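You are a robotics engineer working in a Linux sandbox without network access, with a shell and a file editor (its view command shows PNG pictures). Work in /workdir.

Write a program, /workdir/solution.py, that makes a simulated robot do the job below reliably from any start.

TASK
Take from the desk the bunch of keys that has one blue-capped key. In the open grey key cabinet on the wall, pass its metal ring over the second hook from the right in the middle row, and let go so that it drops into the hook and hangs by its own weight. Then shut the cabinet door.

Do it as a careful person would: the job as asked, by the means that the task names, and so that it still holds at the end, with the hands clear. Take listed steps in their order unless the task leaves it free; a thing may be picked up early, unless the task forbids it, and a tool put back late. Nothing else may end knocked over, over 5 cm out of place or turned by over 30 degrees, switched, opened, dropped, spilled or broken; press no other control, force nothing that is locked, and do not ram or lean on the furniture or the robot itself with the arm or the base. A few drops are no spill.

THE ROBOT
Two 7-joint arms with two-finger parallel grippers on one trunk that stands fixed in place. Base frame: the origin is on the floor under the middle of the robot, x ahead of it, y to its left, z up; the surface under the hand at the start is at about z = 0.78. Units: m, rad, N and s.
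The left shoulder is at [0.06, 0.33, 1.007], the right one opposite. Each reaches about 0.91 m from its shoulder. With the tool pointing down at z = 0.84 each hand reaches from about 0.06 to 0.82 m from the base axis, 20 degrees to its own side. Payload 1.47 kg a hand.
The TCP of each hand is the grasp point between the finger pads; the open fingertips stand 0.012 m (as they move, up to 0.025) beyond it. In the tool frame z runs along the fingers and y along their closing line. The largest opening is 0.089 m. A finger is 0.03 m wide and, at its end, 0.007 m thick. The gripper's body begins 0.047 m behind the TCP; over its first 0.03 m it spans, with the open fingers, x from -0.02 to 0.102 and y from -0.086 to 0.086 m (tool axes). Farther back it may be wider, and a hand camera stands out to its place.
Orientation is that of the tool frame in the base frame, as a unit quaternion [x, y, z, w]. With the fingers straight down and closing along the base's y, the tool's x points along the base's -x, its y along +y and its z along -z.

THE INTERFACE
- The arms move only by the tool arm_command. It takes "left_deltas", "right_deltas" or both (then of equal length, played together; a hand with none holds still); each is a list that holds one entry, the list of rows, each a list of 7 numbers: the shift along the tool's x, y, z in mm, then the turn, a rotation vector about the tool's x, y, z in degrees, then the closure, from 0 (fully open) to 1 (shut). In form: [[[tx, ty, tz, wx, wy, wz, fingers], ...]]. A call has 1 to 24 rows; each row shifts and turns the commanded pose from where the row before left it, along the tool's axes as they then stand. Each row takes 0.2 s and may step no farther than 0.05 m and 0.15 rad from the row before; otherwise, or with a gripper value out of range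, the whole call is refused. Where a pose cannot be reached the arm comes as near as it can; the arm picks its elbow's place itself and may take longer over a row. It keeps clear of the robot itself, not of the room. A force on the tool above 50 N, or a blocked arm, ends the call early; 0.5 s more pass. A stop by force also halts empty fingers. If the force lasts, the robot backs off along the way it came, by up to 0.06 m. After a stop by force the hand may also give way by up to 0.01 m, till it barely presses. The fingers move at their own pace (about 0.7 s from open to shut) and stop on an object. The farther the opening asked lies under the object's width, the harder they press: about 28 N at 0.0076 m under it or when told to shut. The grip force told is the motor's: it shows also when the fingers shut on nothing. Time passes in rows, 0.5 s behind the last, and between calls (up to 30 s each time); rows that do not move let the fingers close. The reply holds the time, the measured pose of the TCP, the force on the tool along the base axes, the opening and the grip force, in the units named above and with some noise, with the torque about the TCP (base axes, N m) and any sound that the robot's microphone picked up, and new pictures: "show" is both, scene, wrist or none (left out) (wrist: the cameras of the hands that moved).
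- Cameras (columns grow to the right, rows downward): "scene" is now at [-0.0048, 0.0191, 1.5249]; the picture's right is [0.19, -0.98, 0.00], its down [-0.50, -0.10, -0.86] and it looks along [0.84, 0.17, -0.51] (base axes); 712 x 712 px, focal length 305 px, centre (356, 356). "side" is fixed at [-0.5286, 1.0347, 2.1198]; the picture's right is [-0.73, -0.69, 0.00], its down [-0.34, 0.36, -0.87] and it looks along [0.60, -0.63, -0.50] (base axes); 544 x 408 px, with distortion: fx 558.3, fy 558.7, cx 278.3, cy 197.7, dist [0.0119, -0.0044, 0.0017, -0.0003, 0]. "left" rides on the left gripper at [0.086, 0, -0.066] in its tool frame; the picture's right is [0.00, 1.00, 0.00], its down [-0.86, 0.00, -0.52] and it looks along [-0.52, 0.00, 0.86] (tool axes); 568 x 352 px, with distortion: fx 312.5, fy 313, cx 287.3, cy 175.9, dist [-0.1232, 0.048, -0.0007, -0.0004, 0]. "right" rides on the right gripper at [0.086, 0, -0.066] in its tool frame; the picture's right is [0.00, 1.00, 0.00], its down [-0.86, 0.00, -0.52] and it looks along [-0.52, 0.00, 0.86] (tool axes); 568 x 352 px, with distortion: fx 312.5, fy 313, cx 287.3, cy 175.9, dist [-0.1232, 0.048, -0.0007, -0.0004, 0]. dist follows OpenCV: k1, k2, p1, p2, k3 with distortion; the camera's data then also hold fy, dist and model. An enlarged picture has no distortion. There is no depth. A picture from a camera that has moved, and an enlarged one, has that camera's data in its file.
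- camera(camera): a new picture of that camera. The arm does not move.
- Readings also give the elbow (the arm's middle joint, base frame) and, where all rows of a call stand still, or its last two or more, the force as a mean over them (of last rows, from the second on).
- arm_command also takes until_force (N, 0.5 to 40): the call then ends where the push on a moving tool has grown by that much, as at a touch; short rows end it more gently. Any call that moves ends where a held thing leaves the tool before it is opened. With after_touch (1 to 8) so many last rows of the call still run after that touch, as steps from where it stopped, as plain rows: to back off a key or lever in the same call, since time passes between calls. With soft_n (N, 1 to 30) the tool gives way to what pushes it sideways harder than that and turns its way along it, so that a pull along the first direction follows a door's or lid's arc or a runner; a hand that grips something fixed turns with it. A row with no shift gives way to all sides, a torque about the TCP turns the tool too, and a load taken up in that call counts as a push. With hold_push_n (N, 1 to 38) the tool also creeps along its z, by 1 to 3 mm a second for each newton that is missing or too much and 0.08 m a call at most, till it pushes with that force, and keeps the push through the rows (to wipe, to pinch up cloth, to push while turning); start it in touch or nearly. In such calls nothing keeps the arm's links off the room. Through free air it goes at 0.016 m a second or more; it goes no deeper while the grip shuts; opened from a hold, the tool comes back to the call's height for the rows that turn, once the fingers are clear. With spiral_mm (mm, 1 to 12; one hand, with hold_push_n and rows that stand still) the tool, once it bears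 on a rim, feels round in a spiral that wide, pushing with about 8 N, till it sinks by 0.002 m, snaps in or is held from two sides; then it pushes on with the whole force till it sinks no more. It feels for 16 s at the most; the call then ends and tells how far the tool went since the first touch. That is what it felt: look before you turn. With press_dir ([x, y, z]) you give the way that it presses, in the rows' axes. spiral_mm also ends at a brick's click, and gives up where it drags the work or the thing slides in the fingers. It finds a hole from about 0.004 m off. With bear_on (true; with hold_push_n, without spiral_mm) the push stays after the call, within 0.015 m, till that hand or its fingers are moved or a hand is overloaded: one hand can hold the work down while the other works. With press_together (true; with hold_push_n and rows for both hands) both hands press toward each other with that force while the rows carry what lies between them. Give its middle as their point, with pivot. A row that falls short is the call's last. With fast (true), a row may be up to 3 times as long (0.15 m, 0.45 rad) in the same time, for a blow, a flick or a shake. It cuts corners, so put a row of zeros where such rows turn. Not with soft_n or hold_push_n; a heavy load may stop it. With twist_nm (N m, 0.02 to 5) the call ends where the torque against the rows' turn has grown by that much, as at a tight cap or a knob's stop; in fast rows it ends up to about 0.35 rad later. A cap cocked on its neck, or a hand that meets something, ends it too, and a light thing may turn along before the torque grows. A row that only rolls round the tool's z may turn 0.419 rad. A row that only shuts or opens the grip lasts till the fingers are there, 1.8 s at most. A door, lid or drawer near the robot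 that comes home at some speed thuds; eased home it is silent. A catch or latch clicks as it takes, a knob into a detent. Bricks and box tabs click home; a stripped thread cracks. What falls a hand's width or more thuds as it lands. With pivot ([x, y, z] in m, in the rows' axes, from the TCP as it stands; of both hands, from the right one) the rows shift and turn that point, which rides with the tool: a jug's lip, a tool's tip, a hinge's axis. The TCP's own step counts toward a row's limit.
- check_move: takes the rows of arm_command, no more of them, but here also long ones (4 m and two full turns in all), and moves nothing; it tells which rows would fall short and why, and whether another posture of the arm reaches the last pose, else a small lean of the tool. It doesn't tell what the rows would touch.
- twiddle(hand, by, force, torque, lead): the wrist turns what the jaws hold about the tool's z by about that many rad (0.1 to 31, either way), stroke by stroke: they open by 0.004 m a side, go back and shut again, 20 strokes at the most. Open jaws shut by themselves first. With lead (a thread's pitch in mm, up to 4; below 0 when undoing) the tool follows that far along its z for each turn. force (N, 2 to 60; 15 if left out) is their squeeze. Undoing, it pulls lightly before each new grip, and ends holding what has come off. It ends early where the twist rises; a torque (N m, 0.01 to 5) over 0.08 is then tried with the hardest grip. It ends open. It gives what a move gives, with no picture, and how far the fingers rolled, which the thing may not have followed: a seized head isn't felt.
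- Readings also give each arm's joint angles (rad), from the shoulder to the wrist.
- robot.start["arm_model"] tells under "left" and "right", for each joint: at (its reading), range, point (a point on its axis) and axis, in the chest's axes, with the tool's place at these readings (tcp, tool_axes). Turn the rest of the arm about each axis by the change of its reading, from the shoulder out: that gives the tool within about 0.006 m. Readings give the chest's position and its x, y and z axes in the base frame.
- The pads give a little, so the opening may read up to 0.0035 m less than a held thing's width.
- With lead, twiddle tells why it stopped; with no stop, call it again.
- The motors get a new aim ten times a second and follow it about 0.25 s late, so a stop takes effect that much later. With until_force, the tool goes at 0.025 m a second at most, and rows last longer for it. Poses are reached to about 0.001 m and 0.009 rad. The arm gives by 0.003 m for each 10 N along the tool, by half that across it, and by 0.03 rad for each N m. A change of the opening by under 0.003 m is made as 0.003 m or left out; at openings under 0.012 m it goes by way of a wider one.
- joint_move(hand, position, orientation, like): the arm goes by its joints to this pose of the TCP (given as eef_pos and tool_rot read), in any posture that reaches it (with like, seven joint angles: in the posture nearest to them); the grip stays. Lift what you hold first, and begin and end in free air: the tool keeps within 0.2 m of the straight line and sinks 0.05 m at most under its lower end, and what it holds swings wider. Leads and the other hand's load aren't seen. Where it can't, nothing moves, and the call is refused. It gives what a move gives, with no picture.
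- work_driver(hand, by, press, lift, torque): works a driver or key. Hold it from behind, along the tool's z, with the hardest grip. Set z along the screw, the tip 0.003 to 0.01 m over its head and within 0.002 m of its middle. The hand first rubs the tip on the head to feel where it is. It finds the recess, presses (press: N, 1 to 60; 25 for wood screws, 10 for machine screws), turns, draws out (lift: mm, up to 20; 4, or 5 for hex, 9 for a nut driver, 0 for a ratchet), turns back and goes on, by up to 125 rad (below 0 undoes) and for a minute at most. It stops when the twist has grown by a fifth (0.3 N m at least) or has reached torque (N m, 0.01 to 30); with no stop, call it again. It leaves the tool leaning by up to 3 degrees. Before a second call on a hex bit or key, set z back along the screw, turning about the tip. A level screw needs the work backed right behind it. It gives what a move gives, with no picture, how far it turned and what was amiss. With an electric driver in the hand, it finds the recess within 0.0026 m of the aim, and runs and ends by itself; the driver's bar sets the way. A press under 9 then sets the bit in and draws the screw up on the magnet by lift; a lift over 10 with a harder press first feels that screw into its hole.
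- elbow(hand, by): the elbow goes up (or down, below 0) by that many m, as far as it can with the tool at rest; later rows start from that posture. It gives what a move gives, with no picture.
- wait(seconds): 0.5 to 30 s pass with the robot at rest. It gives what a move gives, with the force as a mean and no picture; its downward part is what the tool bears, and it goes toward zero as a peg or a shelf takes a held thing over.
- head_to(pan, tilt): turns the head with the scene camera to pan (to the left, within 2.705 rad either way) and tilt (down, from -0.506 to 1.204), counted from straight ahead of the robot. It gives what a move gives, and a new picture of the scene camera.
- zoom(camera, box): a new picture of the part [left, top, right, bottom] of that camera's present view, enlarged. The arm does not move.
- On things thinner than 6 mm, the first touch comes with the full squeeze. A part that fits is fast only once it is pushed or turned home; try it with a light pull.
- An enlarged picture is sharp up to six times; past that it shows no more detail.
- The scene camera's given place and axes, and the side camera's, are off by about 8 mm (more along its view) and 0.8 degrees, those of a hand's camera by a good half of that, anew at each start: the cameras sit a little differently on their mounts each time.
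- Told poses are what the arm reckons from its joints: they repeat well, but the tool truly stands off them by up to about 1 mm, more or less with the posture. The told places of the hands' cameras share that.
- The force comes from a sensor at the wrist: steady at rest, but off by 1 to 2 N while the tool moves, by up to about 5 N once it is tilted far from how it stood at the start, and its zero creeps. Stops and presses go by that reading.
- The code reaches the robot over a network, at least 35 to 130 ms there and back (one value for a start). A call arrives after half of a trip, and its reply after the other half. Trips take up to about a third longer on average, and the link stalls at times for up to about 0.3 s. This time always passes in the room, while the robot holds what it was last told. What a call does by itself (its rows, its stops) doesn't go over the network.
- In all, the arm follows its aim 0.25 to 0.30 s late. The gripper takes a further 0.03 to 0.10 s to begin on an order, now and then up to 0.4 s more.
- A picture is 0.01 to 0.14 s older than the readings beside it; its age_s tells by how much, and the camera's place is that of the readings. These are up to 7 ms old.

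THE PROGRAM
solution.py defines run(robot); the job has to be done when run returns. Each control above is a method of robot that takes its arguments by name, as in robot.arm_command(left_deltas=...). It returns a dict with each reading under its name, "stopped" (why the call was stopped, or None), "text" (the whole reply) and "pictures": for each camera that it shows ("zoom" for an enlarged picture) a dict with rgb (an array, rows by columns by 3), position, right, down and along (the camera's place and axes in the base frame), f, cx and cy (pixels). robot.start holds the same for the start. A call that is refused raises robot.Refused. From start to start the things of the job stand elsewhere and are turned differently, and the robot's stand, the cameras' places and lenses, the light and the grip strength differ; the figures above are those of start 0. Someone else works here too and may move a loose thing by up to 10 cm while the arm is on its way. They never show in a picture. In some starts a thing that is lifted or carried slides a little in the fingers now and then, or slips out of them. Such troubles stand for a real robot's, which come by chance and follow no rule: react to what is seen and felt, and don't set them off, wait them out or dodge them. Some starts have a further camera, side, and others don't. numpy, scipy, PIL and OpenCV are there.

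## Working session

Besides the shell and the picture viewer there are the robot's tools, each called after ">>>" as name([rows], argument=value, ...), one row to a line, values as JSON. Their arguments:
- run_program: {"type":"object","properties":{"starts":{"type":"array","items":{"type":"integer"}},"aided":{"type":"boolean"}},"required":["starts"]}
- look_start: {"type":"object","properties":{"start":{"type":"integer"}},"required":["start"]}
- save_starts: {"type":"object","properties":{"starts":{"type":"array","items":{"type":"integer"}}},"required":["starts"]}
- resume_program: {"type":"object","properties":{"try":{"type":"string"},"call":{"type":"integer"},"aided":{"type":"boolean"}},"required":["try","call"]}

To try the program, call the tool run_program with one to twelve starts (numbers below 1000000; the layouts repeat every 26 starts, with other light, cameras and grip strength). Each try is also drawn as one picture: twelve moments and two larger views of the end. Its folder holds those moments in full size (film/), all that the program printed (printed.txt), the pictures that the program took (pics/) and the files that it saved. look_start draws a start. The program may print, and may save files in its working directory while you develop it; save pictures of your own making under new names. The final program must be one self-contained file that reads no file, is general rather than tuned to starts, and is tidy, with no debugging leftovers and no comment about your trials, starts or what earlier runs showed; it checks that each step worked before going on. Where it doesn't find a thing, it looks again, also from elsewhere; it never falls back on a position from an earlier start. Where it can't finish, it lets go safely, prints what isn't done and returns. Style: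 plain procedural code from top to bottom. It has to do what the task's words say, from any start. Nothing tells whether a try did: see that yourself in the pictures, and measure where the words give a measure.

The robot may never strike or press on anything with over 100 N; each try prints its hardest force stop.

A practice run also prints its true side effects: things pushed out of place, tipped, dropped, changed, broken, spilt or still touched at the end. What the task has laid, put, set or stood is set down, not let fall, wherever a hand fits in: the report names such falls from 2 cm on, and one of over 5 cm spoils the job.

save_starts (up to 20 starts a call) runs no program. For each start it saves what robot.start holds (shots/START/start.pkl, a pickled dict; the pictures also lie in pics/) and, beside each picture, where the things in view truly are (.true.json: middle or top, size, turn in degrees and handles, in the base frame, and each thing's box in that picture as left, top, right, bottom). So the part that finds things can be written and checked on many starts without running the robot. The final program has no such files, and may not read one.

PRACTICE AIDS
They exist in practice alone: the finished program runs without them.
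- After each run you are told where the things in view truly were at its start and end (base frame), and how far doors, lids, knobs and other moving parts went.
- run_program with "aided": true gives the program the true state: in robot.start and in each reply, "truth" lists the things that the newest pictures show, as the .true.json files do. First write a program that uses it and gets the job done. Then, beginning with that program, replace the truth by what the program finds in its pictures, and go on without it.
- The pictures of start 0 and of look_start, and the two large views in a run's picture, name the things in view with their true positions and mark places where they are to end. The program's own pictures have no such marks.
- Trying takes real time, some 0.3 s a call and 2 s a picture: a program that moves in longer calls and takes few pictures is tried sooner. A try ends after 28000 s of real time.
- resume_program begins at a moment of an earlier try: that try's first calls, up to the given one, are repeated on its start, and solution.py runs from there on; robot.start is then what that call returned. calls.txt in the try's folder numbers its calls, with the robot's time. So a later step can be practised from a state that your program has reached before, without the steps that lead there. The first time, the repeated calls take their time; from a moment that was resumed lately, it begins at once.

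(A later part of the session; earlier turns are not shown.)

View /workdir/runs/008_start2/film.png

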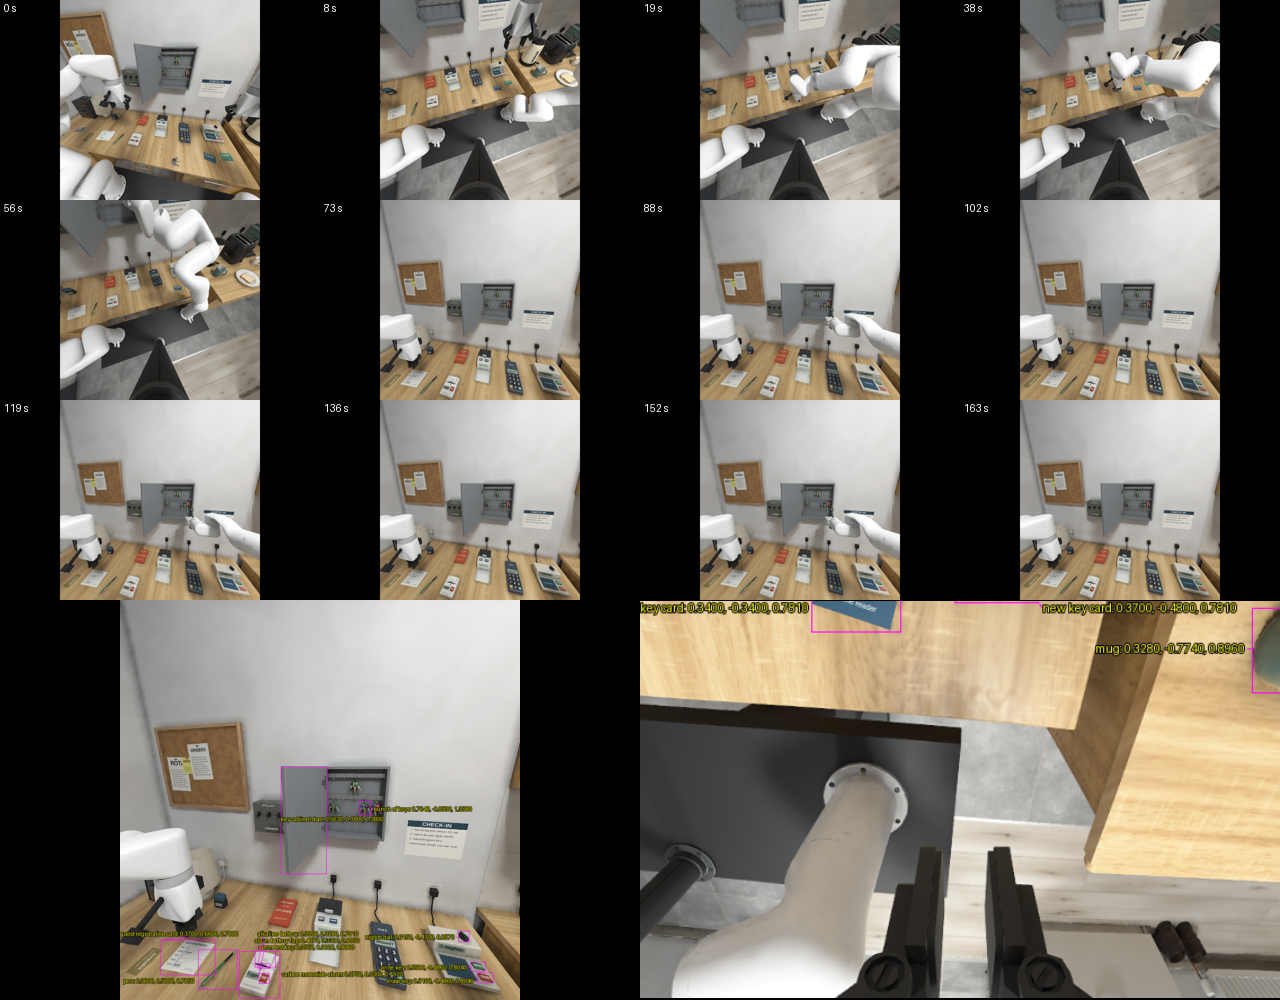

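```bash
cd /workdir && cat main.py
```

```text
"""Hang the bunch with the blue-capped key on its hook in the key cabinet and shut the door.

Things are found by fitting their outlines to the edges in the pictures. A pose is a pair
(place, turn) in the base frame. Outlines are written in mm, everything else is in m and rad.

Cabinet frame: origin at the wanted hook, x into the wall, z up.
Keys frame: origin under the middle of the ring, x along the middle blade, z out of the upper face.
"""
import cv2
import numpy as np
from numpy.linalg import norm
from scipy.optimize import least_squares
from scipy.spatial.transform import Rotation

DESK = 0.78
SIDE = {"left": 1, "right": -1}
NARROW, SHUT = 0.83, 1.0                    # closures: just clear of a blade, and gripping
TIP = 0.025                                 # nearly shut fingertips stand this far beyond the TCP
GRIP = np.array([0.0518, 0, TIP])           # the TCP on the middle blade, in the keys frame
FACING = np.diag([-1.0, 1, -1])             # the tool's axes there: its camera is over the ring
RING = np.array([0, 0, 0.004])              # middle of the ring, in the keys frame
HANGING = np.array([[0.0, 0, -1], [0, -1, 0], [-1, 0, 0]])  # hanging keys, in the cabinet frame
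HINGE = np.array([-0.056, 0.202, -0.008])   # middle of the door's axis, in the cabinet frame
ELBOW_IN = [-1.0, 0.5, 1.0, 2.0, -0.4, 1.0]  # postures that keep clear of the joints' limits,
ELBOW_UP = [0.0, -0.3, 0.0, 2.2, 1.2, 1.3]   # the first joint counted from the wrist's bearing

now = {}            # the latest readings
camera_error = {}   # for each hand, how far its camera is off its told place, in tool axes


# Geometry

def about_z(angles):
    return Rotation.from_rotvec(np.multiply.outer(angles, [0, 0, 1])).as_matrix()


def about_y(angles):
    return Rotation.from_rotvec(np.multiply.outer(angles, [0, 1, 0])).as_matrix()


def bearing(vector):
    return np.arctan2(vector[1], vector[0])


def aim(yaw, dip):
    """Tool axes with the camera on top and the fingers toward yaw, dip below the level."""
    return about_z(yaw) @ about_y(dip) @ np.array([[0.0, 0, 1], [0, -1, 0], [1, 0, 0]])


def around(place, extent, pitch):
    """A grid of places."""
    axes = [p * np.arange(-round(e / p), round(e / p) + 1) for e, p in np.broadcast(extent, np.ones(3) * pitch)]
    return place + np.stack(np.meshgrid(*axes), -1).reshape(-1, 3)


# Outlines

def outline(corners, spacing, radius=0.0):
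    """Rows of point, tangent and sideways shift along a line, or along both sides of a wire."""
    corners = np.asarray(corners, float)
    along = np.r_[0, np.cumsum(norm(np.diff(corners, axis=0), axis=1))]
    count = max(1, round(along[-1] / spacing))
    at = (np.arange(count) + 0.5) * along[-1] / count
    points, ahead = (np.column_stack([np.interp(s, along, c) for c in corners.T]) for s in (at, at + 0.01))
    sides = (-radius, radius) if radius else (0.0,)
    return np.vstack([np.column_stack([points, (ahead - points) * 100, np.full(count, s)]) for s in sides]) / 1000


def arc(x, y, radius, first, last):
    angles = np.radians(np.linspace(first, last, 25))
    return list(zip(x + radius * np.cos(angles), y + radius * np.sin(angles)))


def on_key(key, points):
    """Points on the upper (1), middle (0) or lower (-1) key of the fan, in the keys frame."""
    return np.array([(x, y, 4.2 + 2.2 * key) for x, y in points]) @ about_z(np.radians(31.5 * key)).T


def keys_outline():
    head = (arc(10, -7.2, 4, 180, 270) + arc(24.2, -7.2, 4, 270, 360)
            + arc(24.2, 7.2, 4, 0, 90) + arc(10, 7.2, 4, 90, 180))
    blade = [(32, 4.3), (54, 4.3), (56.5, 2), (56.5, -1), (53, -3.6), (32, -4.2)]
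    parts = [outline(on_key(0, arc(0, 0, 12.5, 75, 300)), 1.2, 0.65),
             outline(on_key(1, head + head[:1]), 1.2), outline(on_key(1, arc(13.2, 0, 3.7, 0, 360)), 2),
             outline(on_key(0, head[10:50]), 1.5), outline(on_key(-1, head[:50]), 1.2)]
    for key in (1, 0, -1):
        parts += [outline(on_key(key, blade), 1.5), outline(on_key(key, [(32, 1), (54, 1)]), 3, 0.6)]
    return np.vstack(parts)


def case_outline():
    left, right, top, bottom, board = 202.5, -97.5, 171, -189.6, 11
    parts = [outline([(-37, left - b, top - b), (-37, right + b, top - b),
                      (-37, right + b, bottom + b), (-37, left - b, bottom + b)], 7) for b in (0, board)]
    parts.append(outline([(17.4, right + board, 0), (17.4, right + board, bottom + board),
                          (17.4, left - board, bottom + board)], 7))
    rails = [outline([(12.5, left - 14, row + z), (12.5, right + 14, row + z)], 7)
             for row in (110, 0, -110) for z in (7, 27)]
    return np.vstack(parts + rails)


def hooks_outline():
    hook = np.array([(13, 0, 18), (8, 0, 17), (8, 0, 2), (5, 0, -1.5), (-5, 0, -0.8), (-13.3, 0, 7.1)])
    return np.vstack([outline(hook + [0, 52.5 * column, row], 3 if row else 1.5, 1.5)
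                      for row in (110, 0, -110) for column in range(-1, 4)])


def fingers_outline(opening):
    lines = [[(13.9, 3.3, 25.1), (13.9, 7, 25.1)], [(13.9, 7.3, 24), (13.9, 7.5, 8)],
             [(9.8, 9.3, 11.3), (9.8, 13, 11.3)], [(9.8, 13.4, 10), (9.8, 13.5, -10)],
             [(11, 0.3, 23), (-12, 0, 23)], [(-13, 0, 20), (-13, 0, 0)]]
    return np.vstack([outline((np.array(line) + [0, opening * 500, 0]) * [1, side, 1], spacing)
                      for line, spacing in zip(lines, (0.25, 1.5, 0.25, 1.5, 2, 2)) for side in (1, -1)])


KEYS = keys_outline()
CAPS = np.array([on_key(1, [(22, -6), (24, 0), (22, 6), (16, 8), (16, -8)]),
                 on_key(-1, [(10, -7), (13, -8), (16, -8), (19, -8.5), (22, -9)])]) / 1000
CASE = case_outline()
CABINET = np.vstack([CASE, hooks_outline()])
DOOR = np.vstack([outline([(x, -20, 180), (x, -300, 180), (x, -300, -180), (x, -20, -180)], 8) for x in (1, 17)])


# Pictures

def project(pic, points):
    """Column, row and depth of points."""
    d = points - pic["position"]
    depth = np.maximum(d @ pic["along"], 1e-3)
    x, y = d @ pic["right"] / depth, d @ pic["down"] / depth
    if pic.get("dist") is not None:
        k1, k2, p1, p2, k3 = pic["dist"]
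        r2 = np.minimum(x * x + y * y, 2.0)
        gain = 1 + r2 * (k1 + r2 * (k2 + r2 * k3))
        x, y = (x * gain + 2 * p1 * x * y + p2 * (r2 + 2 * x * x),
                y * gain + 2 * p2 * x * y + p1 * (r2 + 2 * y * y))
    return pic["cx"] + pic["f"] * x, pic["cy"] + pic.get("fy", pic["f"]) * y, depth


def on_level(pic, u, v, height):
    """The place at this height that a pixel shows."""
    lens = np.array([[pic["f"], 0, pic["cx"]], [0, pic.get("fy", pic["f"]), pic["cy"]], [0, 0, 1]])
    x, y = cv2.undistortPoints(np.array([[[u, v]]], float), lens, pic.get("dist")).ravel()
    ray = x * pic["right"] + y * pic["down"] + pic["along"]
    return pic["position"] + ray * (height - pic["position"][2]) / min(ray[2], -1e-3)


def sample(image, u, v):
    u, v = (np.clip(np.atleast_2d(a), -9, 9999).astype(np.float32) for a in (u, v))
    return cv2.remap(image, u, v, cv2.INTER_LINEAR)


def blueness(pic, blur):
    red, green, blue = np.log(cv2.GaussianBlur(pic["rgb"].astype(np.float32), (0, 0), blur) + 15).transpose(2, 0, 1)
    return blue - np.maximum(red, green)


def edge_field(pic):
    """Edge strength against its surroundings, as a vector at twice the edge's angle."""
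    image = cv2.GaussianBlur(np.log(pic["rgb"].astype(np.float32) + 20), (0, 0), 0.8)
    gx, gy = (cv2.Sobel(image, cv2.CV_32F, *order) / 8 for order in ((1, 0), (0, 1)))
    size = np.sqrt((gx * gx + gy * gy).mean(2)) + 1e-6
    scale = size * (1.5 * cv2.GaussianBlur(size, (0, 0), 2.5) + 0.02)
    return np.dstack([(gx * gx - gy * gy).mean(2) / scale, 2 * (gx * gy).mean(2) / scale])


def edges(pic, model, places, turns):
    """Pixels and normals of an outline, for each of some poses."""
    back = np.swapaxes(turns, -1, -2)
    points = places[..., None, :] + model[:, :3] @ back
    u, v, depth = project(pic, points)
    u2, v2, _ = project(pic, points + model[:, 3:6] @ back)
    length = np.hypot(u2 - u, v2 - v) + 1e-9
    nu, nv = (v - v2) / length, (u2 - u) / length
    shift = model[:, 6] * pic["f"] / depth
    return u + nu * shift, v + nv * shift, nu, nv


def support(field, u, v, nu, nv):
    found = sample(field, u, v)
    return found[..., 0] * (nu * nu - nv * nv) + found[..., 1] * 2 * nu * nv


def refine(pic, field, model, place, turn, spread):
    """Draw an outline onto the edges near it. spread is the doubt in its shift and turn, in its own axes."""
    step, probes = np.zeros(6), np.vstack([np.zeros(6), 0.01 * np.eye(6)])
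    for reach in [*np.geomspace(5, 1, 16), 1, 1, 1]:
        moves = (step + probes) * spread
        places, turns = place + moves[:, :3] @ turn.T, turn @ Rotation.from_rotvec(moves[:, 3:]).as_matrix()
        u, v, nu, nv = edges(pic, model, places, turns)
        slope = 100 * ((u[1:] - u[0]) * nu[0] + (v[1:] - v[0]) * nv[0])
        across = np.linspace(-2.5, 2.5, 31)[:, None] * reach
        pull = np.maximum(support(field, u[0] + across * nu[0], v[0] + across * nv[0], nu[0], nv[0]), 0) ** 2
        pull *= np.exp(-0.5 * (across / reach) ** 2)
        offset = (pull * across).sum(0) / (pull.sum(0) + 1e-9)
        weighted = slope * pull.max(0) / (pull.max(0) + 0.3) / (2 * reach) ** 2
        step += np.linalg.solve(weighted @ slope.T + np.eye(6), weighted @ offset - step)
    rows, columns = field.shape[:2]
    in_view = ((u[0] > 0) & (u[0] < columns) & (v[0] > 0) & (v[0] < rows)).sum()
    return support(field, u[0], v[0], nu[0], nv[0]).sum() / max(in_view, 0.4 * len(model)), places[0], turns[0]


def match(pic, model, places, turns, spread, least):
    """The pose that fits best, starting from every place with every turn; None if it scores under least."""
    field = edge_field(pic)
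    coarse, sparse = cv2.GaussianBlur(field, (0, 0), 2), model[::max(1, len(model) // 150)]
    places, turns = np.repeat(places, len(turns), axis=0), np.tile(turns, (len(places), 1, 1))
    scores = np.concatenate([support(coarse, *edges(pic, sparse, places[i:i + 999], turns[i:i + 999])).mean(1)
                             for i in range(0, len(places), 999)])
    fits = [refine(pic, field, model, places[i], turns[i], np.array(spread)) for i in np.argsort(-scores)[:10]]
    score, place, turn = max(fits, key=lambda fit: fit[0])
    return (place, turn) if score > least else None


def match_keys(pic, places, turns, tilt=0.06):
    """The pose of a bunch with one blue cap, whichever face is up, or None."""
    keys = match(pic, KEYS, places, turns, [0.005, 0.005, 0.008, tilt, tilt, 0.1], 0.33)
    if keys is None:
        return None
    caps = np.median(sample(blueness(pic, 0.6), *project(pic, keys[0] + CAPS @ keys[1].T)[:2]), axis=1)
    return keys if caps.max() > 0.1 and np.ptp(caps) > 0.2 else None


def spot_keys(pic, heights):
    """Try the bluest spots of a picture for the bunch, lying at one of these heights."""
    blue = blueness(pic, 1.5)
    for _ in range(5):
        v, u = np.unravel_index(blue.argmax(), blue.shape)
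        for height in heights:
            spot = on_level(pic, u, v, height)
            keys = match_keys(pic, around(spot, [0.03, 0.03, 0], 0.003), about_z(np.radians(np.arange(0, 360, 6))), 0.15)
            if keys:
                return keys
        cv2.circle(blue, (int(u), int(v)), int(0.03 * pic["f"] / min(project(pic, spot)[2], 1.5)), -9, -1)
    return None


# The robot

def order(control, **arguments):
    reply = control(**arguments)
    now.update(reply)
    now["clicked"] = now.get("clicked") or "click" in reply["text"]
    return reply


def picture(reply, camera):
    return {name: np.asarray(value) if isinstance(value, (list, tuple)) else value
            for name, value in reply["pictures"][camera].items()}


def pose(hand):
    return np.array(now[hand + "_eef_pos"]), Rotation.from_quat(now[hand + "_tool_rot"]).as_matrix()


def holding(hand):
    return now[hand + "_width"] > 0.003 and now[hand + "_grasp_force"] > 5


def shoulder(hand):
    return np.array(now["chest position"]) + now["arm_model"][hand]["point"][0]


def tool_at(hand, joints):
    """The tool's pose at these joint angles."""
    model = now["arm_model"][hand]
    place, turn = np.array(model["tcp"]), np.array(model["tool_axes"]).T
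    swings = Rotation.from_rotvec(np.array(model["axis"]) * (joints - model["at"])[:, None]).as_matrix()
    for point, swung in zip(model["point"][::-1], swings[::-1]):
        place, turn = point + swung @ (place - point), swung @ turn
    return place + now["chest position"], turn


def posture(hand, place, turn, like):
    """Joint angles for a pose, near to a liked posture and off the joints' limits."""
    low, high = np.array(now["arm_model"][hand]["range"]).T + [[0.2], [-0.2]]
    liked = np.array(like)
    liked[0] -= SIDE[hand] * bearing(place - 0.25 * turn[:, 2] - shoulder(hand))

    def misfit(joints):
        got_place, got_turn = tool_at(hand, joints)
        return np.r_[3 * (got_place - place), Rotation.from_matrix(got_turn @ turn.T).as_rotvec(),
                     0.003 * (joints[:6] - liked)]

    fits = [least_squares(misfit, np.clip(np.r_[liked, roll], low + 0.01, high - 0.01), bounds=(low, high))
            for roll in (-2, 0, 2)]
    return min(fits, key=lambda fit: fit.cost).x


def glide(robot, hand, poses, grip, step=0.035, **options):
    """Go straight from pose to pose. Tells whether the last one was reached without a stop."""
    place, turn = pose(hand)
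    rows = []
    for goal, facing in poses:
        spin = Rotation.from_matrix(turn.T @ facing).as_rotvec()
        count = int(max(norm(goal - place) / step, norm(spin) / 0.12)) + 1
        for _ in range(count):
            rows.append(np.r_[turn.T @ (goal - place) / count * 1000, np.degrees(spin / count), grip].tolist())
            turn = turn @ Rotation.from_rotvec(spin / count).as_matrix()
        place = goal
    for first in range(0, len(rows), 24):
        if order(robot.arm_command, **{hand + "_deltas": [rows[first:first + 24]]}, **options)["stopped"]:
            return False
    return norm(pose(hand)[0] - place) < 0.008


def nudge(robot, hand, shift, grip, step=0.035, **options):
    place, turn = pose(hand)
    return glide(robot, hand, [(place + shift, turn)], grip, step, **options)


def set_fingers(robot, hand, grip):
    order(robot.arm_command, **{hand + "_deltas": [[[0, 0, 0, 0, 0, 0, grip]] * 2]})


def swing(robot, hand, place, turn, grip, like=ELBOW_IN):
    """Go through free air to a pose, ending in a good posture where the arm finds a way to it."""
    joints = posture(hand, place, turn, like)
    try:
        return not order(robot.joint_move, hand=hand, position=place.tolist(), like=joints.tolist(),
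                         orientation=Rotation.from_matrix(turn).as_quat().tolist())["stopped"]
    except robot.Refused:
        start, first = pose(hand)[0], np.array(now[hand + "_joint angles"])
        way = [(start + (place - start) * part, tool_at(hand, first + (joints - first) * part)[1])
               for part in (0.25, 0.5, 0.75)]
        return glide(robot, hand, way + [(place, turn)], grip)


def travel(robot, hand, place, grip=NARROW):
    """Go to a place with the fingers down."""
    facing = aim(bearing(pose(hand)[1] @ [1, 0, 1]), np.pi / 2)
    return any(glide(robot, hand, [(np.array(place), facing)], grip) for _ in range(2))


def park(robot, hand):
    return travel(robot, hand, [0.26, 0.46 * SIDE[hand], 1.12])


def hand_view(robot, hand):
    """A picture from a hand. Its camera's true place is taken once from where the fingers show."""
    pic = picture(order(robot.camera, camera=hand), hand)
    place, turn = pose(hand)
    if hand not in camera_error and 0.012 < now[hand + "_width"] < 0.018:
        fingers = match(pic, fingers_outline(now[hand + "_width"]), around(place, 0.013, 0.001), turn[None],
                        [0.004] * 3 + [0.001] * 3, 0.75)
        if fingers:
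            camera_error[hand] = turn.T @ (fingers[0] - place)
    pic["position"] = pic["position"] - turn @ camera_error.get(hand, np.zeros(3))
    return pic


def head_view(robot, place):
    """A picture with the head turned toward a place."""
    line = place - now["chest position"] - [0, 0, 0.53]
    tilt = np.clip(np.arctan2(-line[2], norm(line[:2])), -0.5, 1.2)
    return picture(order(robot.head_to, pan=float(bearing(line)), tilt=float(tilt)), "scene")


def close_view(robot, pic, place, radius):
    """The part of the head's present view that shows this far around a place."""
    u, v, depth = project(pic, place)
    rows, columns = pic["rgb"].shape[:2]
    half = int(min(radius * pic["f"] / depth, rows / 2))
    u, v = int(np.clip(u, half, columns - half)), int(np.clip(v, half, rows - half))
    return picture(order(robot.zoom, camera="scene", box=[u - half, v - half, u + half, v + half]), "zoom")


# Finding things

def upright(found):
    return found and (found[0], about_z(bearing(found[1][:, 0])))


def find_cabinet(robot):
    for y in (0, 0.5, -0.5):
        middle = np.array([0.8, y, 1.38])
        pic = head_view(robot, middle)
        rough = match(pic, CASE, around(middle, [0.2, 0.32, 0.16], [0.025, 0.008, 0.008]),
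                      about_z([-0.15, 0, 0.15]), [0.015, 0.012, 0.012, 0.02, 0.02, 0.06], 0.5)
        if rough:
            pic = close_view(robot, pic, rough[0] + [0, 0.05, 0], 0.26)
            cabinet = match(pic, CABINET, around(rough[0], [0.03, 0.012, 0.012], [0.01, 0.003, 0.003]), rough[1][None],
                            [0.012, 0.012, 0.012, 0.02, 0.02, 0.04], 0.45)
            if cabinet:
                return upright(cabinet)
    return None


def find_keys(robot, hand, cabinet):
    """Search the desk with the head, then from above with the hand; on things that stand on it, too."""
    hook, wall = cabinet
    patches = [hook * [1, 1, 0] + wall @ [x, y, DESK] for y in (-0.05, 0.25, -0.35) for x in (-0.45, -0.17)]
    levels = DESK + np.array([0, 0.035, 0.08])
    for heights in (levels[:1], levels[1:]):
        for patch in patches:
            keys = spot_keys(close_view(robot, head_view(robot, patch), patch, 0.21), heights)
            if keys:
                return keys
    travel(robot, hand, [0.32, 0.1 * SIDE[hand], 1.05])
    for x, y in ((-0.4, 0), (-0.25, 0), (-0.25, -0.2), (-0.4, -0.2), (-0.4, 0.15)):
        place = hook * [1, 1, 0] + wall @ [x, y, DESK + 0.2]
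        if swing(robot, hand, place, wall @ aim(0, 0.8), NARROW):
            keys = spot_keys(hand_view(robot, hand), levels)
            if keys:
                return keys
    return None


def keys_in_hand(pic, hand):
    place, turn = pose(hand)
    turns = turn @ FACING @ about_y(np.linspace(-0.6, 0.6, 9))
    return match_keys(pic, around(place - turn @ FACING @ GRIP, 0.021, 0.003), turns, 0.12)


def cabinet_from_hand(pic, cabinet, doubt):
    return upright(match(pic, CABINET, around(cabinet[0], doubt, doubt / 10), cabinet[1][None],
                         [0.008, 0.008, 0.008, 0.015, 0.015, 0.02], 0.22))


def door_angle(robot, cabinet):
    """How far the door stands open, or None if no open door shows."""
    hinge = cabinet[0] + cabinet[1] @ HINGE
    pic = close_view(robot, head_view(robot, hinge), hinge + [-0.1, -0.05, 0], 0.36)
    door = match(pic, DOOR, around(hinge, 0.024, 0.004), cabinet[1] @ about_z(-np.radians(np.arange(15, 130, 3))),
                 [0.01, 0.01, 0.01, 0.01, 0.01, 0.04], 0.45)
    angle = door and -bearing(cabinet[1].T @ door[1][:, 0])
    return angle if angle and angle > 0.2 else None


# The steps

def over_keys(keys, ahead, height):
    """The tool's pose above the grip, moved ahead toward the ring. Keys that lie about flat count as flat."""
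    place, turn = keys
    blade = place + turn @ (GRIP * [1, 1, 0])
    if turn[2, 2] > np.cos(0.12):
        turn = about_z(bearing(turn[:, 0]))
    return blade + turn @ [-ahead, 0, TIP + height], turn @ FACING


def pick_up(robot, hand, keys):
    """Grip the middle blade by its edges, looking anew at each height. Returns where the keys lay, or None."""
    for _ in range(6):
        place, turn = over_keys(keys, 0.025, 0.11)
        if not swing(robot, hand, place, turn, NARROW):
            return None
        level = DESK if keys[0][2] < DESK + 0.015 else keys[0][2]
        keys = spot_keys(hand_view(robot, hand), [level])
        if keys is None:
            nudge(robot, hand, 0.06 * turn[:, 0] + [0, 0, 0.08], NARROW)
            keys = spot_keys(hand_view(robot, hand), [level])
        if keys is None:
            return None
        low = over_keys(keys, 0, 0.022)
        if norm((low[0] - place)[:2]) > 0.07 or low[1][:, 0] @ turn[:, 0] < np.cos(0.2):
            continue
        glide(robot, hand, [over_keys(keys, 0, 0.09)], NARROW)
        if glide(robot, hand, [low], NARROW, until_force=5):
            seen = match_keys(hand_view(robot, hand), around(keys[0], [0.012, 0.012, 0.006], 0.002), keys[1][None])
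            if seen and pinch(robot, hand, seen):
                return seen
        nudge(robot, hand, -0.09 * pose(hand)[1][:, 2], NARROW)
    return None


def pinch(robot, hand, keys):
    """From just above the keys: set the fingertips down on both sides of the blade, shut them and lift."""
    glide(robot, hand, [over_keys(keys, 0, 0.012)], NARROW, until_force=5)
    glide(robot, hand, [over_keys(keys, 0, -0.005)], NARROW, 0.0015, until_force=3)
    seen = keys_in_hand(hand_view(robot, hand), hand)
    place, turn = pose(hand)
    if seen is None or any(abs(turn.T @ (seen[0] + seen[1] @ GRIP - place)) > [0.005, 0.003, 0.005]):
        return False
    nudge(robot, hand, -0.0003 * turn[:, 2], NARROW)
    set_fingers(robot, hand, SHUT)
    if not 0.006 < now[hand + "_width"] < 0.011:
        set_fingers(robot, hand, NARROW)
        return False
    nudge(robot, hand, [0, 0, 0.04], SHUT, 0.008)
    return holding(hand)


def put_back(robot, hand, keys):
    """Lay the held keys down where they lay."""
    swing(robot, hand, *over_keys(keys, 0, 0.11), SHUT)
    glide(robot, hand, [over_keys(keys, 0, -0.005)], SHUT, 0.004, until_force=3)
    set_fingers(robot, hand, NARROW)
    nudge(robot, hand, [0, 0, 0.11], NARROW)


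def hanging_turn(hand, hook):
    """Level tool axes, square to the wall as far as the reach allows."""
    line = hook - shoulder(hand)
    share, dip = (np.interp(norm(line), [0.92, 0.95], ends) for ends in ([0.55, 0.9], [0, -0.1]))
    return aim(share * bearing(line), dip)


def ring_at(cabinet, x, z, ring, turn):
    """The tool's pose that brings the ring's middle (given in the tool frame) to x, z in the cabinet frame."""
    return cabinet[0] + cabinet[1] @ [x, 0, z] - turn @ ring, turn


def survey(robot, hand, cabinet, doubt):
    """The cabinet's pose and the ring's middle in the tool frame, from one picture; None if either is amiss."""
    for _ in range(2):
        pic = hand_view(robot, hand)
        seen, keys = cabinet_from_hand(pic, cabinet, doubt), keys_in_hand(pic, hand)
        place, turn = pose(hand)
        if seen and keys and holding(hand) and keys[1][:, 0] @ turn[:, 0] < -np.cos(0.5):
            return seen, turn.T @ (keys[0] + keys[1] @ RING - place)
        if not holding(hand) or not nudge(robot, hand, [0, 0, 0.002], SHUT, until_force=3):
            break
    return None


def hang(robot, hand, cabinet):
    """Bring the ring before the hook, pass it over and let go. Returns the cabinet as last seen, and success."""
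    turn = hanging_turn(hand, cabinet[0])
    ring = FACING @ (RING - GRIP)
    for x, z, doubt in ((-0.15, 0.05, 0.04), (-0.05, 0.008, 0.012)):
        seen = glide(robot, hand, [ring_at(cabinet, x, z, ring, turn)], SHUT, 0.03) and survey(robot, hand, cabinet, doubt)
        if not seen:
            return cabinet, False
        cabinet, ring = seen
    for _ in range(4):
        glide(robot, hand, [ring_at(cabinet, -0.027, 0.005, ring, turn)], SHUT, 0.008)
        seen = survey(robot, hand, cabinet, 0.008)
        if not seen:
            break
        cabinet, ring = seen
        way = [ring_at(cabinet, x, z, ring, turn) for x, z in ((-0.022, 0.005), (-0.014, 0.005), (-0.005, -0.0025),
                                                               (-0.002, -0.0025))]
        glide(robot, hand, way, SHUT, 0.003, until_force=4)
        if ring_on_hook(robot, hand, cabinet):
            set_fingers(robot, hand, NARROW)
            nudge(robot, hand, -0.065 * turn[:, 2], NARROW, 0.008)
            return cabinet, keys_hang(robot, hand, cabinet)
        glide(robot, hand, way[1::-1], SHUT, 0.003, until_force=8)
    return cabinet, False


def ring_on_hook(robot, hand, cabinet):
    """See that the hook stands in the ring, feel that it bears the ring, and rise just clear of it."""
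    seen = survey(robot, hand, cabinet, 0.008)
    if not seen:
        return False
    (hook, wall), ring = seen
    place, turn = pose(hand)
    x, y, z = wall.T @ (place + turn @ ring - hook)
    if not (-0.0085 < x < 0.006 and abs(y) < 0.006 and -0.011 < z < 0.005):
        return False
    nudge(robot, hand, [0, 0, -0.015 - z], SHUT, 0.001, until_force=2)
    felt = now["stopped"] and holding(hand)
    nudge(robot, hand, [0, 0, 0.003], SHUT)
    return felt


def keys_hang(robot, hand, cabinet):
    hook, wall = cabinet
    seat = hook + wall @ [0, 0, -0.01]
    for _ in range(3):
        order(robot.wait, seconds=1)
        keys = match_keys(hand_view(robot, hand), around(seat, 0.012, 0.003),
                          wall @ about_z(np.linspace(-0.5, 0.5, 5)) @ HANGING, 0.2)
        if keys and norm(keys[0] + keys[1] @ RING - seat) < 0.012:
            return True
        nudge(robot, hand, [0, 0, 0.01], NARROW)
    return False


def at_door(cabinet, angle, gap, turn):
    """The tool's pose with the fingertips this far off the door's outer face, under its knob."""
    hook, wall = cabinet
    return hook + wall @ (HINGE + about_z(-angle) @ [-gap, -0.26, -0.152]) - TIP * turn[:, 2], turn


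def push_door(robot, hand, cabinet, first, last, turn, like):
    """Come up to the door's outer face and walk it from one angle to another."""
    place, _ = at_door(cabinet, first, 0.055, turn)
    set_fingers(robot, hand, SHUT)
    way = [at_door(cabinet, angle, 0.008, turn) for angle in np.linspace(first, last, int((first - last) / 0.08) + 2)]
    return (swing(robot, hand, place + cabinet[1] @ [-0.07, 0.02, -0.06], turn, SHUT, like)
            and glide(robot, hand, [(place, turn)], SHUT) and glide(robot, hand, way, SHUT, 0.012))


def press_home(robot, cabinet, turn):
    """Ease the door home and press until its catch has taken."""
    for force in (6, 15, 25, 36):
        glide(robot, "right", [at_door(cabinet, 0, -0.015, turn)], SHUT, 0.003, until_force=force)
        gap = (at_door(cabinet, 0, 0, turn)[0] - pose("right")[0]) @ cabinet[1][:, 0]
        if gap < 0.008 and now["clicked"]:
            return True
        nudge(robot, "right", -0.006 * cabinet[1][:, 0], SHUT)
    return gap < 0.008


def shut_door(robot, cabinet):
    """The left hand swings the door most of the way, the right one closes it."""
    handover, wall = np.radians(28), cabinet[1]
    for _ in range(3):
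        angle = door_angle(robot, cabinet)
        if angle and angle > handover + 0.15:
            turn = wall @ aim(np.radians(-60), 0.2)
            push_door(robot, "left", cabinet, angle, handover, turn, ELBOW_UP)
            nudge(robot, "left", -0.09 * turn[:, 2], SHUT)
            park(robot, "left")
            continue
        turn = wall @ aim(np.radians(5), 0.2)
        now["clicked"] = False
        home = (push_door(robot, "right", cabinet, angle or 0.25, 0.12, turn, ELBOW_IN)
                and press_home(robot, cabinet, turn))
        nudge(robot, "right", -0.15 * wall[:, 0], SHUT)
        park(robot, "right")
        if home and door_angle(robot, cabinet) is None:
            return True
    return False


def run(robot):
    now.clear()
    camera_error.clear()
    now.update(robot.start)

    cabinet = find_cabinet(robot)
    if cabinet is None:
        print("Not done: the key cabinet was not found, so nothing was moved.")
        return
    reach = {hand: norm(cabinet[0] - shoulder(hand)) for hand in SIDE}
    hand = "right" if reach["right"] < max(0.935, reach["left"] + 0.015) else "left"
    park(robot, "left" if hand == "right" else "right")

    hung = False
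    for _ in range(6):
        keys = find_keys(robot, hand, cabinet)
        if keys is None:
            break
        travel(robot, hand, [0.32, 0.1 * SIDE[hand], 1.05])
        keys = pick_up(robot, hand, keys)
        ready = cabinet[0] * [1, 1, 0] + cabinet[1] @ [-0.38, 0, DESK + 0.2]
        if keys:
            nudge(robot, hand, [0, 0, 0.09], SHUT)
            if holding(hand) and swing(robot, hand, ready, aim(0.8 * bearing(ready - shoulder(hand)), np.pi / 2), SHUT):
                cabinet, hung = hang(robot, hand, cabinet)
        grip = SHUT if holding(hand) else NARROW
        depth = (pose(hand)[0] - ready) @ cabinet[1][:, 0]
        if pose(hand)[0][2] > cabinet[0][2] - 0.2 and depth > 0.2:
            nudge(robot, hand, (0.2 - depth) * cabinet[1][:, 0], grip)
        travel(robot, hand, ready, grip)
        if holding(hand):
            put_back(robot, hand, keys)
        park(robot, hand)
        if hung:
            break

    if not hung:
        print("Not done: the keys do not hang on their hook, and the cabinet door was left open.")
    elif not shut_door(robot, cabinet):
        print("Not done: the keys hang on their hook, but the cabinet door is not shut.")
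    else:
        print("Done: the keys hang on their hook and the cabinet door is shut.")
```

```bash
cd /workdir && cat tail.py && cat dev.py && cat mont.py && ls runs && ls runs/008_start2/pics | head -100
```

```text
# ---- practice only ----
import time as _t
np.set_printoptions(precision=1, suppress=True, linewidth=200)
_order, _match, _refine = order, match, refine
_best = [0]
_truth = {}
def order(control, **a):
    try:
        r = _order(control, **a)
    except Exception as e:
        print('REFUSED', control.__name__, str(e)[:200]); raise
    for t in r.get('truth', []) or []:
        if 'bunch' in t['name']: _truth.setdefault('keys', {})[t['name']] = t
        if t['name'] == 'key cabinet door': _truth['door'] = t['now']
        if t['name'] == 'middle fourth key hook': _truth['H'] = np.array(t['top'])
    h = a.get('hand') or ('left' if 'left_deltas' in a else 'right' if 'right_deltas' in a else None)
    import sys
    f = sys._getframe(1); names = []
    while f and f.f_code.co_name != 'run' and len(names) < 4: names.append(f.f_code.co_name); f = f.f_back
    _truth['n'] = _truth.get('n', 0) + 1
    if h:
        heard = [l for l in r['text'].split('\n') if l.startswith('heard') or 'short' in l or 'reach' in l]
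        print(f"{_truth['n']:3d} {r['time']:6.1f} {'<'.join(names)} {h[0]}", r[h + '_eef_pos'], 'F', r[h + '_contact_force'], 'w', r[h + '_width'], 'q', np.round(r[h + '_joint angles'], 1), (r['stopped'] or '')[8:90], *[x[:150] for x in heard])
    return r
def refine(*a):
    r = _refine(*a); _best[0] = max(_best[0], r[0]); return r
def match(pic, model, places, turns, spread, least):
    _best[0] = -1; t = _t.time()
    r = _match(pic, model, places, turns, spread, least)
    name = 'KEYS' if model is KEYS else 'CASE' if model is CASE else 'CAB' if model is CABINET else 'DOOR' if model is DOOR else 'FINGERS'
    s = f"      [{_truth.get('n')}] {name} {_best[0]:.2f}/{least} {_t.time()-t:.1f}s"
    if r:
        s += f" {r[0]*1000} rot {np.degrees(Rotation.from_matrix(r[1]).as_rotvec())}"
        if name in ('CASE', 'CAB') and 'H' in _truth: s += f" ERR {(r[0]-_truth['H'])*1000}"
        if name == 'DOOR': s += f" true {_truth.get('door')}"
        if name == 'KEYS':
            c = r[0] + r[1] @ [0.0218, 0, 0.0035]
            for k in _truth.get('keys', {}).values():
                if norm(c - k['centre']) < 0.06: s += f" ERR {(c-k['centre'])*1000}"
            for h in SIDE:
                p, R = pose(h)
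                if norm(p - r[0]) < 0.075: s += f" inhand {R.T@(r[0]+r[1]@GRIP-p)*1000} {np.degrees(Rotation.from_matrix((R@FACING).T@r[1]).as_rotvec())}"
    print(s)
    return r
_run = run
def run(robot):
    for t in robot.start.get('truth', []) or []:
        if t['name'] == 'middle fourth key hook': _truth['H'] = np.array(t['top'])
    _run(robot)
    print('cal', {h: e * 1000 for h, e in camera_error.items()}, 'calls', _truth['n'], 'time', now['time'])
import json,cv2,numpy as np
from lib0 import *
def load(f):
    d=json.load(open(f.replace('.png','.json')))
    d={k:(np.array(v) if isinstance(v,list) else v) for k,v in d.items()}
    d['rgb']=cv2.imread(f)[:,:,::-1].copy()
    return d
def ray(pic,uv):
    uv=np.asarray(uv,float).reshape(-1,1,2)
    K=np.array([[pic['f'],0,pic['cx']],[0,pic.get('fy',pic['f']),pic['cy']],[0,0,1]])
    xy=cv2.undistortPoints(uv,K,pic.get('dist',np.zeros(5))).reshape(-1,2)
    d=xy[:,:1]*pic['right']+xy[:,1:]*pic['down']+pic['along']
    return d/np.linalg.norm(d,axis=1,keepdims=True)
def rect(pic,o,ex,ey,w,h,res):
    xs=(np.arange(w)-w/2)*res; ys=(np.arange(h)-h/2)*res
    P=np.asarray(o)+xs[None,:,None]*np.asarray(ex)+ys[:,None,None]*np.asarray(ey)
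    uv=proj(pic,P).astype(np.float32)
    return cv2.remap(pic['rgb'],uv[...,0],uv[...,1],cv2.INTER_CUBIC)
def grid(im,step,col=(255,0,255)):
    im=im.copy();h,w=im.shape[:2];o=im.copy()
    for x in range((w//2)%step,w,step): cv2.line(o,(x,0),(x,h),col if x!=w//2 else (0,255,0),1)
    for y in range((h//2)%step,h,step): cv2.line(o,(0,y),(w,y),col if y!=h//2 else (0,255,0),1)
    return cv2.addWeighted(im,0.6,o,0.4,0)
def save(n,im): cv2.imwrite(n,im[:,:,::-1])
def tri(obs):
    A=np.zeros((3,3));b=np.zeros(3);L=[]
    for pic,uv in obs:
        d=ray(pic,uv)[0];M=np.eye(3)-np.outer(d,d);A+=M;b+=M@pic['position'];L.append((M,pic['position']))
    X=np.linalg.solve(A,b)
    return X,[round(1000*np.linalg.norm(M@(X-p)),2) for M,p in L]
import vis0
def draw(pic,model,place,turn,scale=2,gamma=0.7,im=None,col=(0,255,0)):
    if im is None: im=cv2.resize(np.clip(255*(pic['rgb']/255.)**gamma,0,255).astype(np.uint8),None,fx=scale,fy=scale,interpolation=cv2.INTER_CUBIC)
    P=place+model[:,:3]@turn.T;u,v,d=vis0.project(pic,P);u2,v2,_=vis0.project(pic,P+model[:,3:6]@turn.T)
    L=np.hypot(u2-u,v2-v)+1e-9;sh=model[:,6]*pic['f']/d
    for a,b in zip(u-(v2-v)/L*sh,v+(u2-u)/L*sh):
        if abs(a)<3000 and abs(b)<3000: cv2.circle(im,(int(((a+.5)*scale-.5)*16),int(((b+.5)*scale-.5)*16)),12,col,-1,cv2.LINE_AA,4)
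    return im
import sys,glob,cv2,numpy as np,os
d=glob.glob(f'runs/{sys.argv[1]}*')[0]+'/pics/'
fs=sorted(glob.glob(d+'*.png'))
if len(sys.argv)>2:
    sel=sys.argv[2].split(',')
    fs=[f for f in fs if any((os.path.basename(f).startswith(s) if s[0].isdigit() else (s in f.split('/')[-1] and not f.split('/')[-1].startswith('000'))) for s in sel)]
W=int(sys.argv[3]) if len(sys.argv)>3 else 480
nc=int(sys.argv[4]) if len(sys.argv)>4 else 4
H=int(W*352/568)
ims=[]
for f in fs:
    im=cv2.imread(f);s=min(W/im.shape[1],H/im.shape[0]);im=cv2.resize(im,None,fx=s,fy=s,interpolation=cv2.INTER_AREA if s<1 else cv2.INTER_CUBIC)
    c=np.zeros((H,W,3),np.uint8);c[:im.shape[0],:im.shape[1]]=im[:H,:W];cv2.putText(c,os.path.basename(f)[:-4],(4,16),0,0.55,(0,255,255),1);ims.append(c)
while len(ims)%nc: ims.append(np.zeros((H,W,3),np.uint8))
cv2.imwrite('v/m.jpg',np.vstack([np.hstack(ims[i:i+nc]) for i in range(0,len(ims),nc)]),[cv2.IMWRITE_JPEG_QUALITY,92])
print(len(fs))
002_start1
003_start1
004_start1
005_start0
005_start3
006_start0
006_start1
007_start1
007_start10
007_start5
007_start6
008_start2
000_left.json
000_left.png
000_right.json
000_right.png
000_scene.json
000_scene.png
000_side.json
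000_side.png
001_scene.json
001_scene.png
002_zoom.json
002_zoom.png
005_scene.json
005_scene.png
006_zoom.json
006_zoom.png
010_right.json
010_right.png
014_right.json
014_right.png
017_right.json
017_right.png
019_right.json
019_right.png
023_right.json
023_right.png
027_right.json
027_right.png
036_right.json
036_right.png
038_right.json
038_right.png
040_right.json
040_right.png
043_right.json
043_right.png
051_right.json
051_right.png
056_scene.json
056_scene.png
057_zoom.json
057_zoom.png
076_scene.json
076_scene.png
077_zoom.json
077_zoom.png
078_scene.json
078_scene.png
079_zoom.json
079_zoom.png
097_scene.json
097_scene.png
098_zoom.json
098_zoom.png
099_scene.json
099_scene.png
100_zoom.json
100_zoom.png
118_scene.json
118_scene.png
119_zoom.json
119_zoom.png
```

```bash
cd /workdir && python3 mont.py 008_start2 056,057,002_zoom,001_scene 700 2; ls runs/006_start0/pics runs/006_start1/pics; grep -n "DOOR\|CAB" runs/008_start2/printed.txt
```

```text
4
runs/006_start0/pics:
000_left.json
000_left.png
000_right.json
000_right.png
000_scene.json
000_scene.png
000_side.json
000_side.png
003_scene.json
003_scene.png
005_left.json
005_left.png
006_left.json
006_left.png
006_scene.json
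006_scene.png
008_left.json
008_left.png
010_left.json
010_left.png
015_left.json
015_left.png
015_scene.json
015_scene.png
016_left.json
016_left.png
017_zoom.json
017_zoom.png
018_left.json
018_left.png
019_left.json
019_left.png
020_left.json
020_left.png
022_zoom.json
022_zoom.png
023_left.json
023_left.png
024_left.json
024_left.png
024_scene.json
024_scene.png
029_left.json
029_left.png
029_scene.json
029_scene.png
030_left.json
030_left.png
030_scene.json
030_scene.png
031_left.json
031_left.png
031_scene.json
031_scene.png
032_left.json
032_left.png
032_scene.json
032_scene.png
035_left.json
035_left.png
035_scene.json
035_scene.png
036_left.json
036_left.png
036_scene.json
036_scene.png
037_left.json
037_left.png
037_scene.json
037_scene.png
038_left.json
038_left.png
038_scene.json
038_scene.png
039_left.json
039_left.png
039_scene.json
039_scene.png

runs/006_start1/pics:
000_left.json
000_left.png
000_right.json
000_right.png
000_scene.json
000_scene.png
000_side.json
000_side.png
001_scene.json
001_scene.png
003_right.json
003_right.png
004_right.json
004_right.png
004_scene.json
004_scene.png
006_right.json
006_right.png
008_right.json
008_right.png
011_right.json
011_right.png
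011_scene.json
011_scene.png
013_scene.json
013_scene.png
015_right.json
015_right.png
016_right.json
016_right.png
016_scene.json
016_scene.png
018_right.json
018_right.png
020_right.json
020_right.png
023_right.json
023_right.png
023_scene.json
023_scene.png
024_right.json
024_right.png
025_zoom.json
025_zoom.png
026_right.json
026_right.png
027_right.json
027_right.png
028_right.json
028_right.png
030_zoom.json
030_zoom.png
031_right.json
031_right.png
032_right.json
032_right.png
032_scene.json
032_scene.png
038_left.json
038_left.png
038_scene.json
038_scene.png
039_left.json
039_left.png
039_scene.json
039_scene.png
040_left.json
040_left.png
040_scene.json
040_scene.png
041_left.json
041_left.png
041_scene.json
041_scene.png
043_left.json
043_left.png
043_scene.json
043_scene.png
044_left.json
044_left.png
044_scene.json
044_scene.png
045_left.json
045_left.png
045_scene.json
045_scene.png
046_left.json
046_left.png
046_scene.json
046_scene.png
2:      [2] CAB 0.73/0.45 0.5s [ 777.6  -44.7 1388.9] rot [-0.2  0.1  0.6] ERR [11.6  8.3  0.9]
29:      [29] CAB 0.39/0.22 0.9s [ 766.9  -51.8 1390.3] rot [ 0.3 -0.4  0.1] ERR [0.9 1.2 2.3]
32:      [31] CAB 0.39/0.22 0.4s [ 766.   -51.9 1389.5] rot [ 0.1 -0.7  0. ] ERR [-0.   1.1  1.5]
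35:      [33] CAB 0.36/0.22 0.8s [ 765.8  -51.8 1389.3] rot [ 0.1 -0.7  0. ] ERR [-0.2  1.2  1.3]
38:      [35] CAB 0.38/0.22 0.6s [ 765.5  -52.  1389.3] rot [-0.1 -0.7 -0.3] ERR [-0.5  1.   1.3]
48:      [46] DOOR 0.92/0.45 2.8s [ 696.   176.5 1369.4] rot [ -0.3   0.2 -13.7] true 105.0
63:      [62] DOOR 0.92/0.45 4.2s [ 695.9  176.5 1369.4] rot [ -0.3   0.2 -13.9] true 105.0
64:      [64] DOOR 0.92/0.45 1.8s [ 695.   176.7 1369.4] rot [ -0.3   0.2 -13.7] true 105.0
79:      [80] DOOR 0.92/0.45 2.6s [ 695.6  176.6 1369.4] rot [ -0.3   0.2 -13.6] true 105.0
80:      [82] DOOR 0.92/0.45 2.1s [ 698.4  176.  1369.3] rot [ -0.3   0.2 -13.7] true 105.0
95:      [98] DOOR 0.92/0.45 1.9s [ 698.9  175.9 1369.3] rot [ -0.3   0.2 -13.8] true 105.0
```

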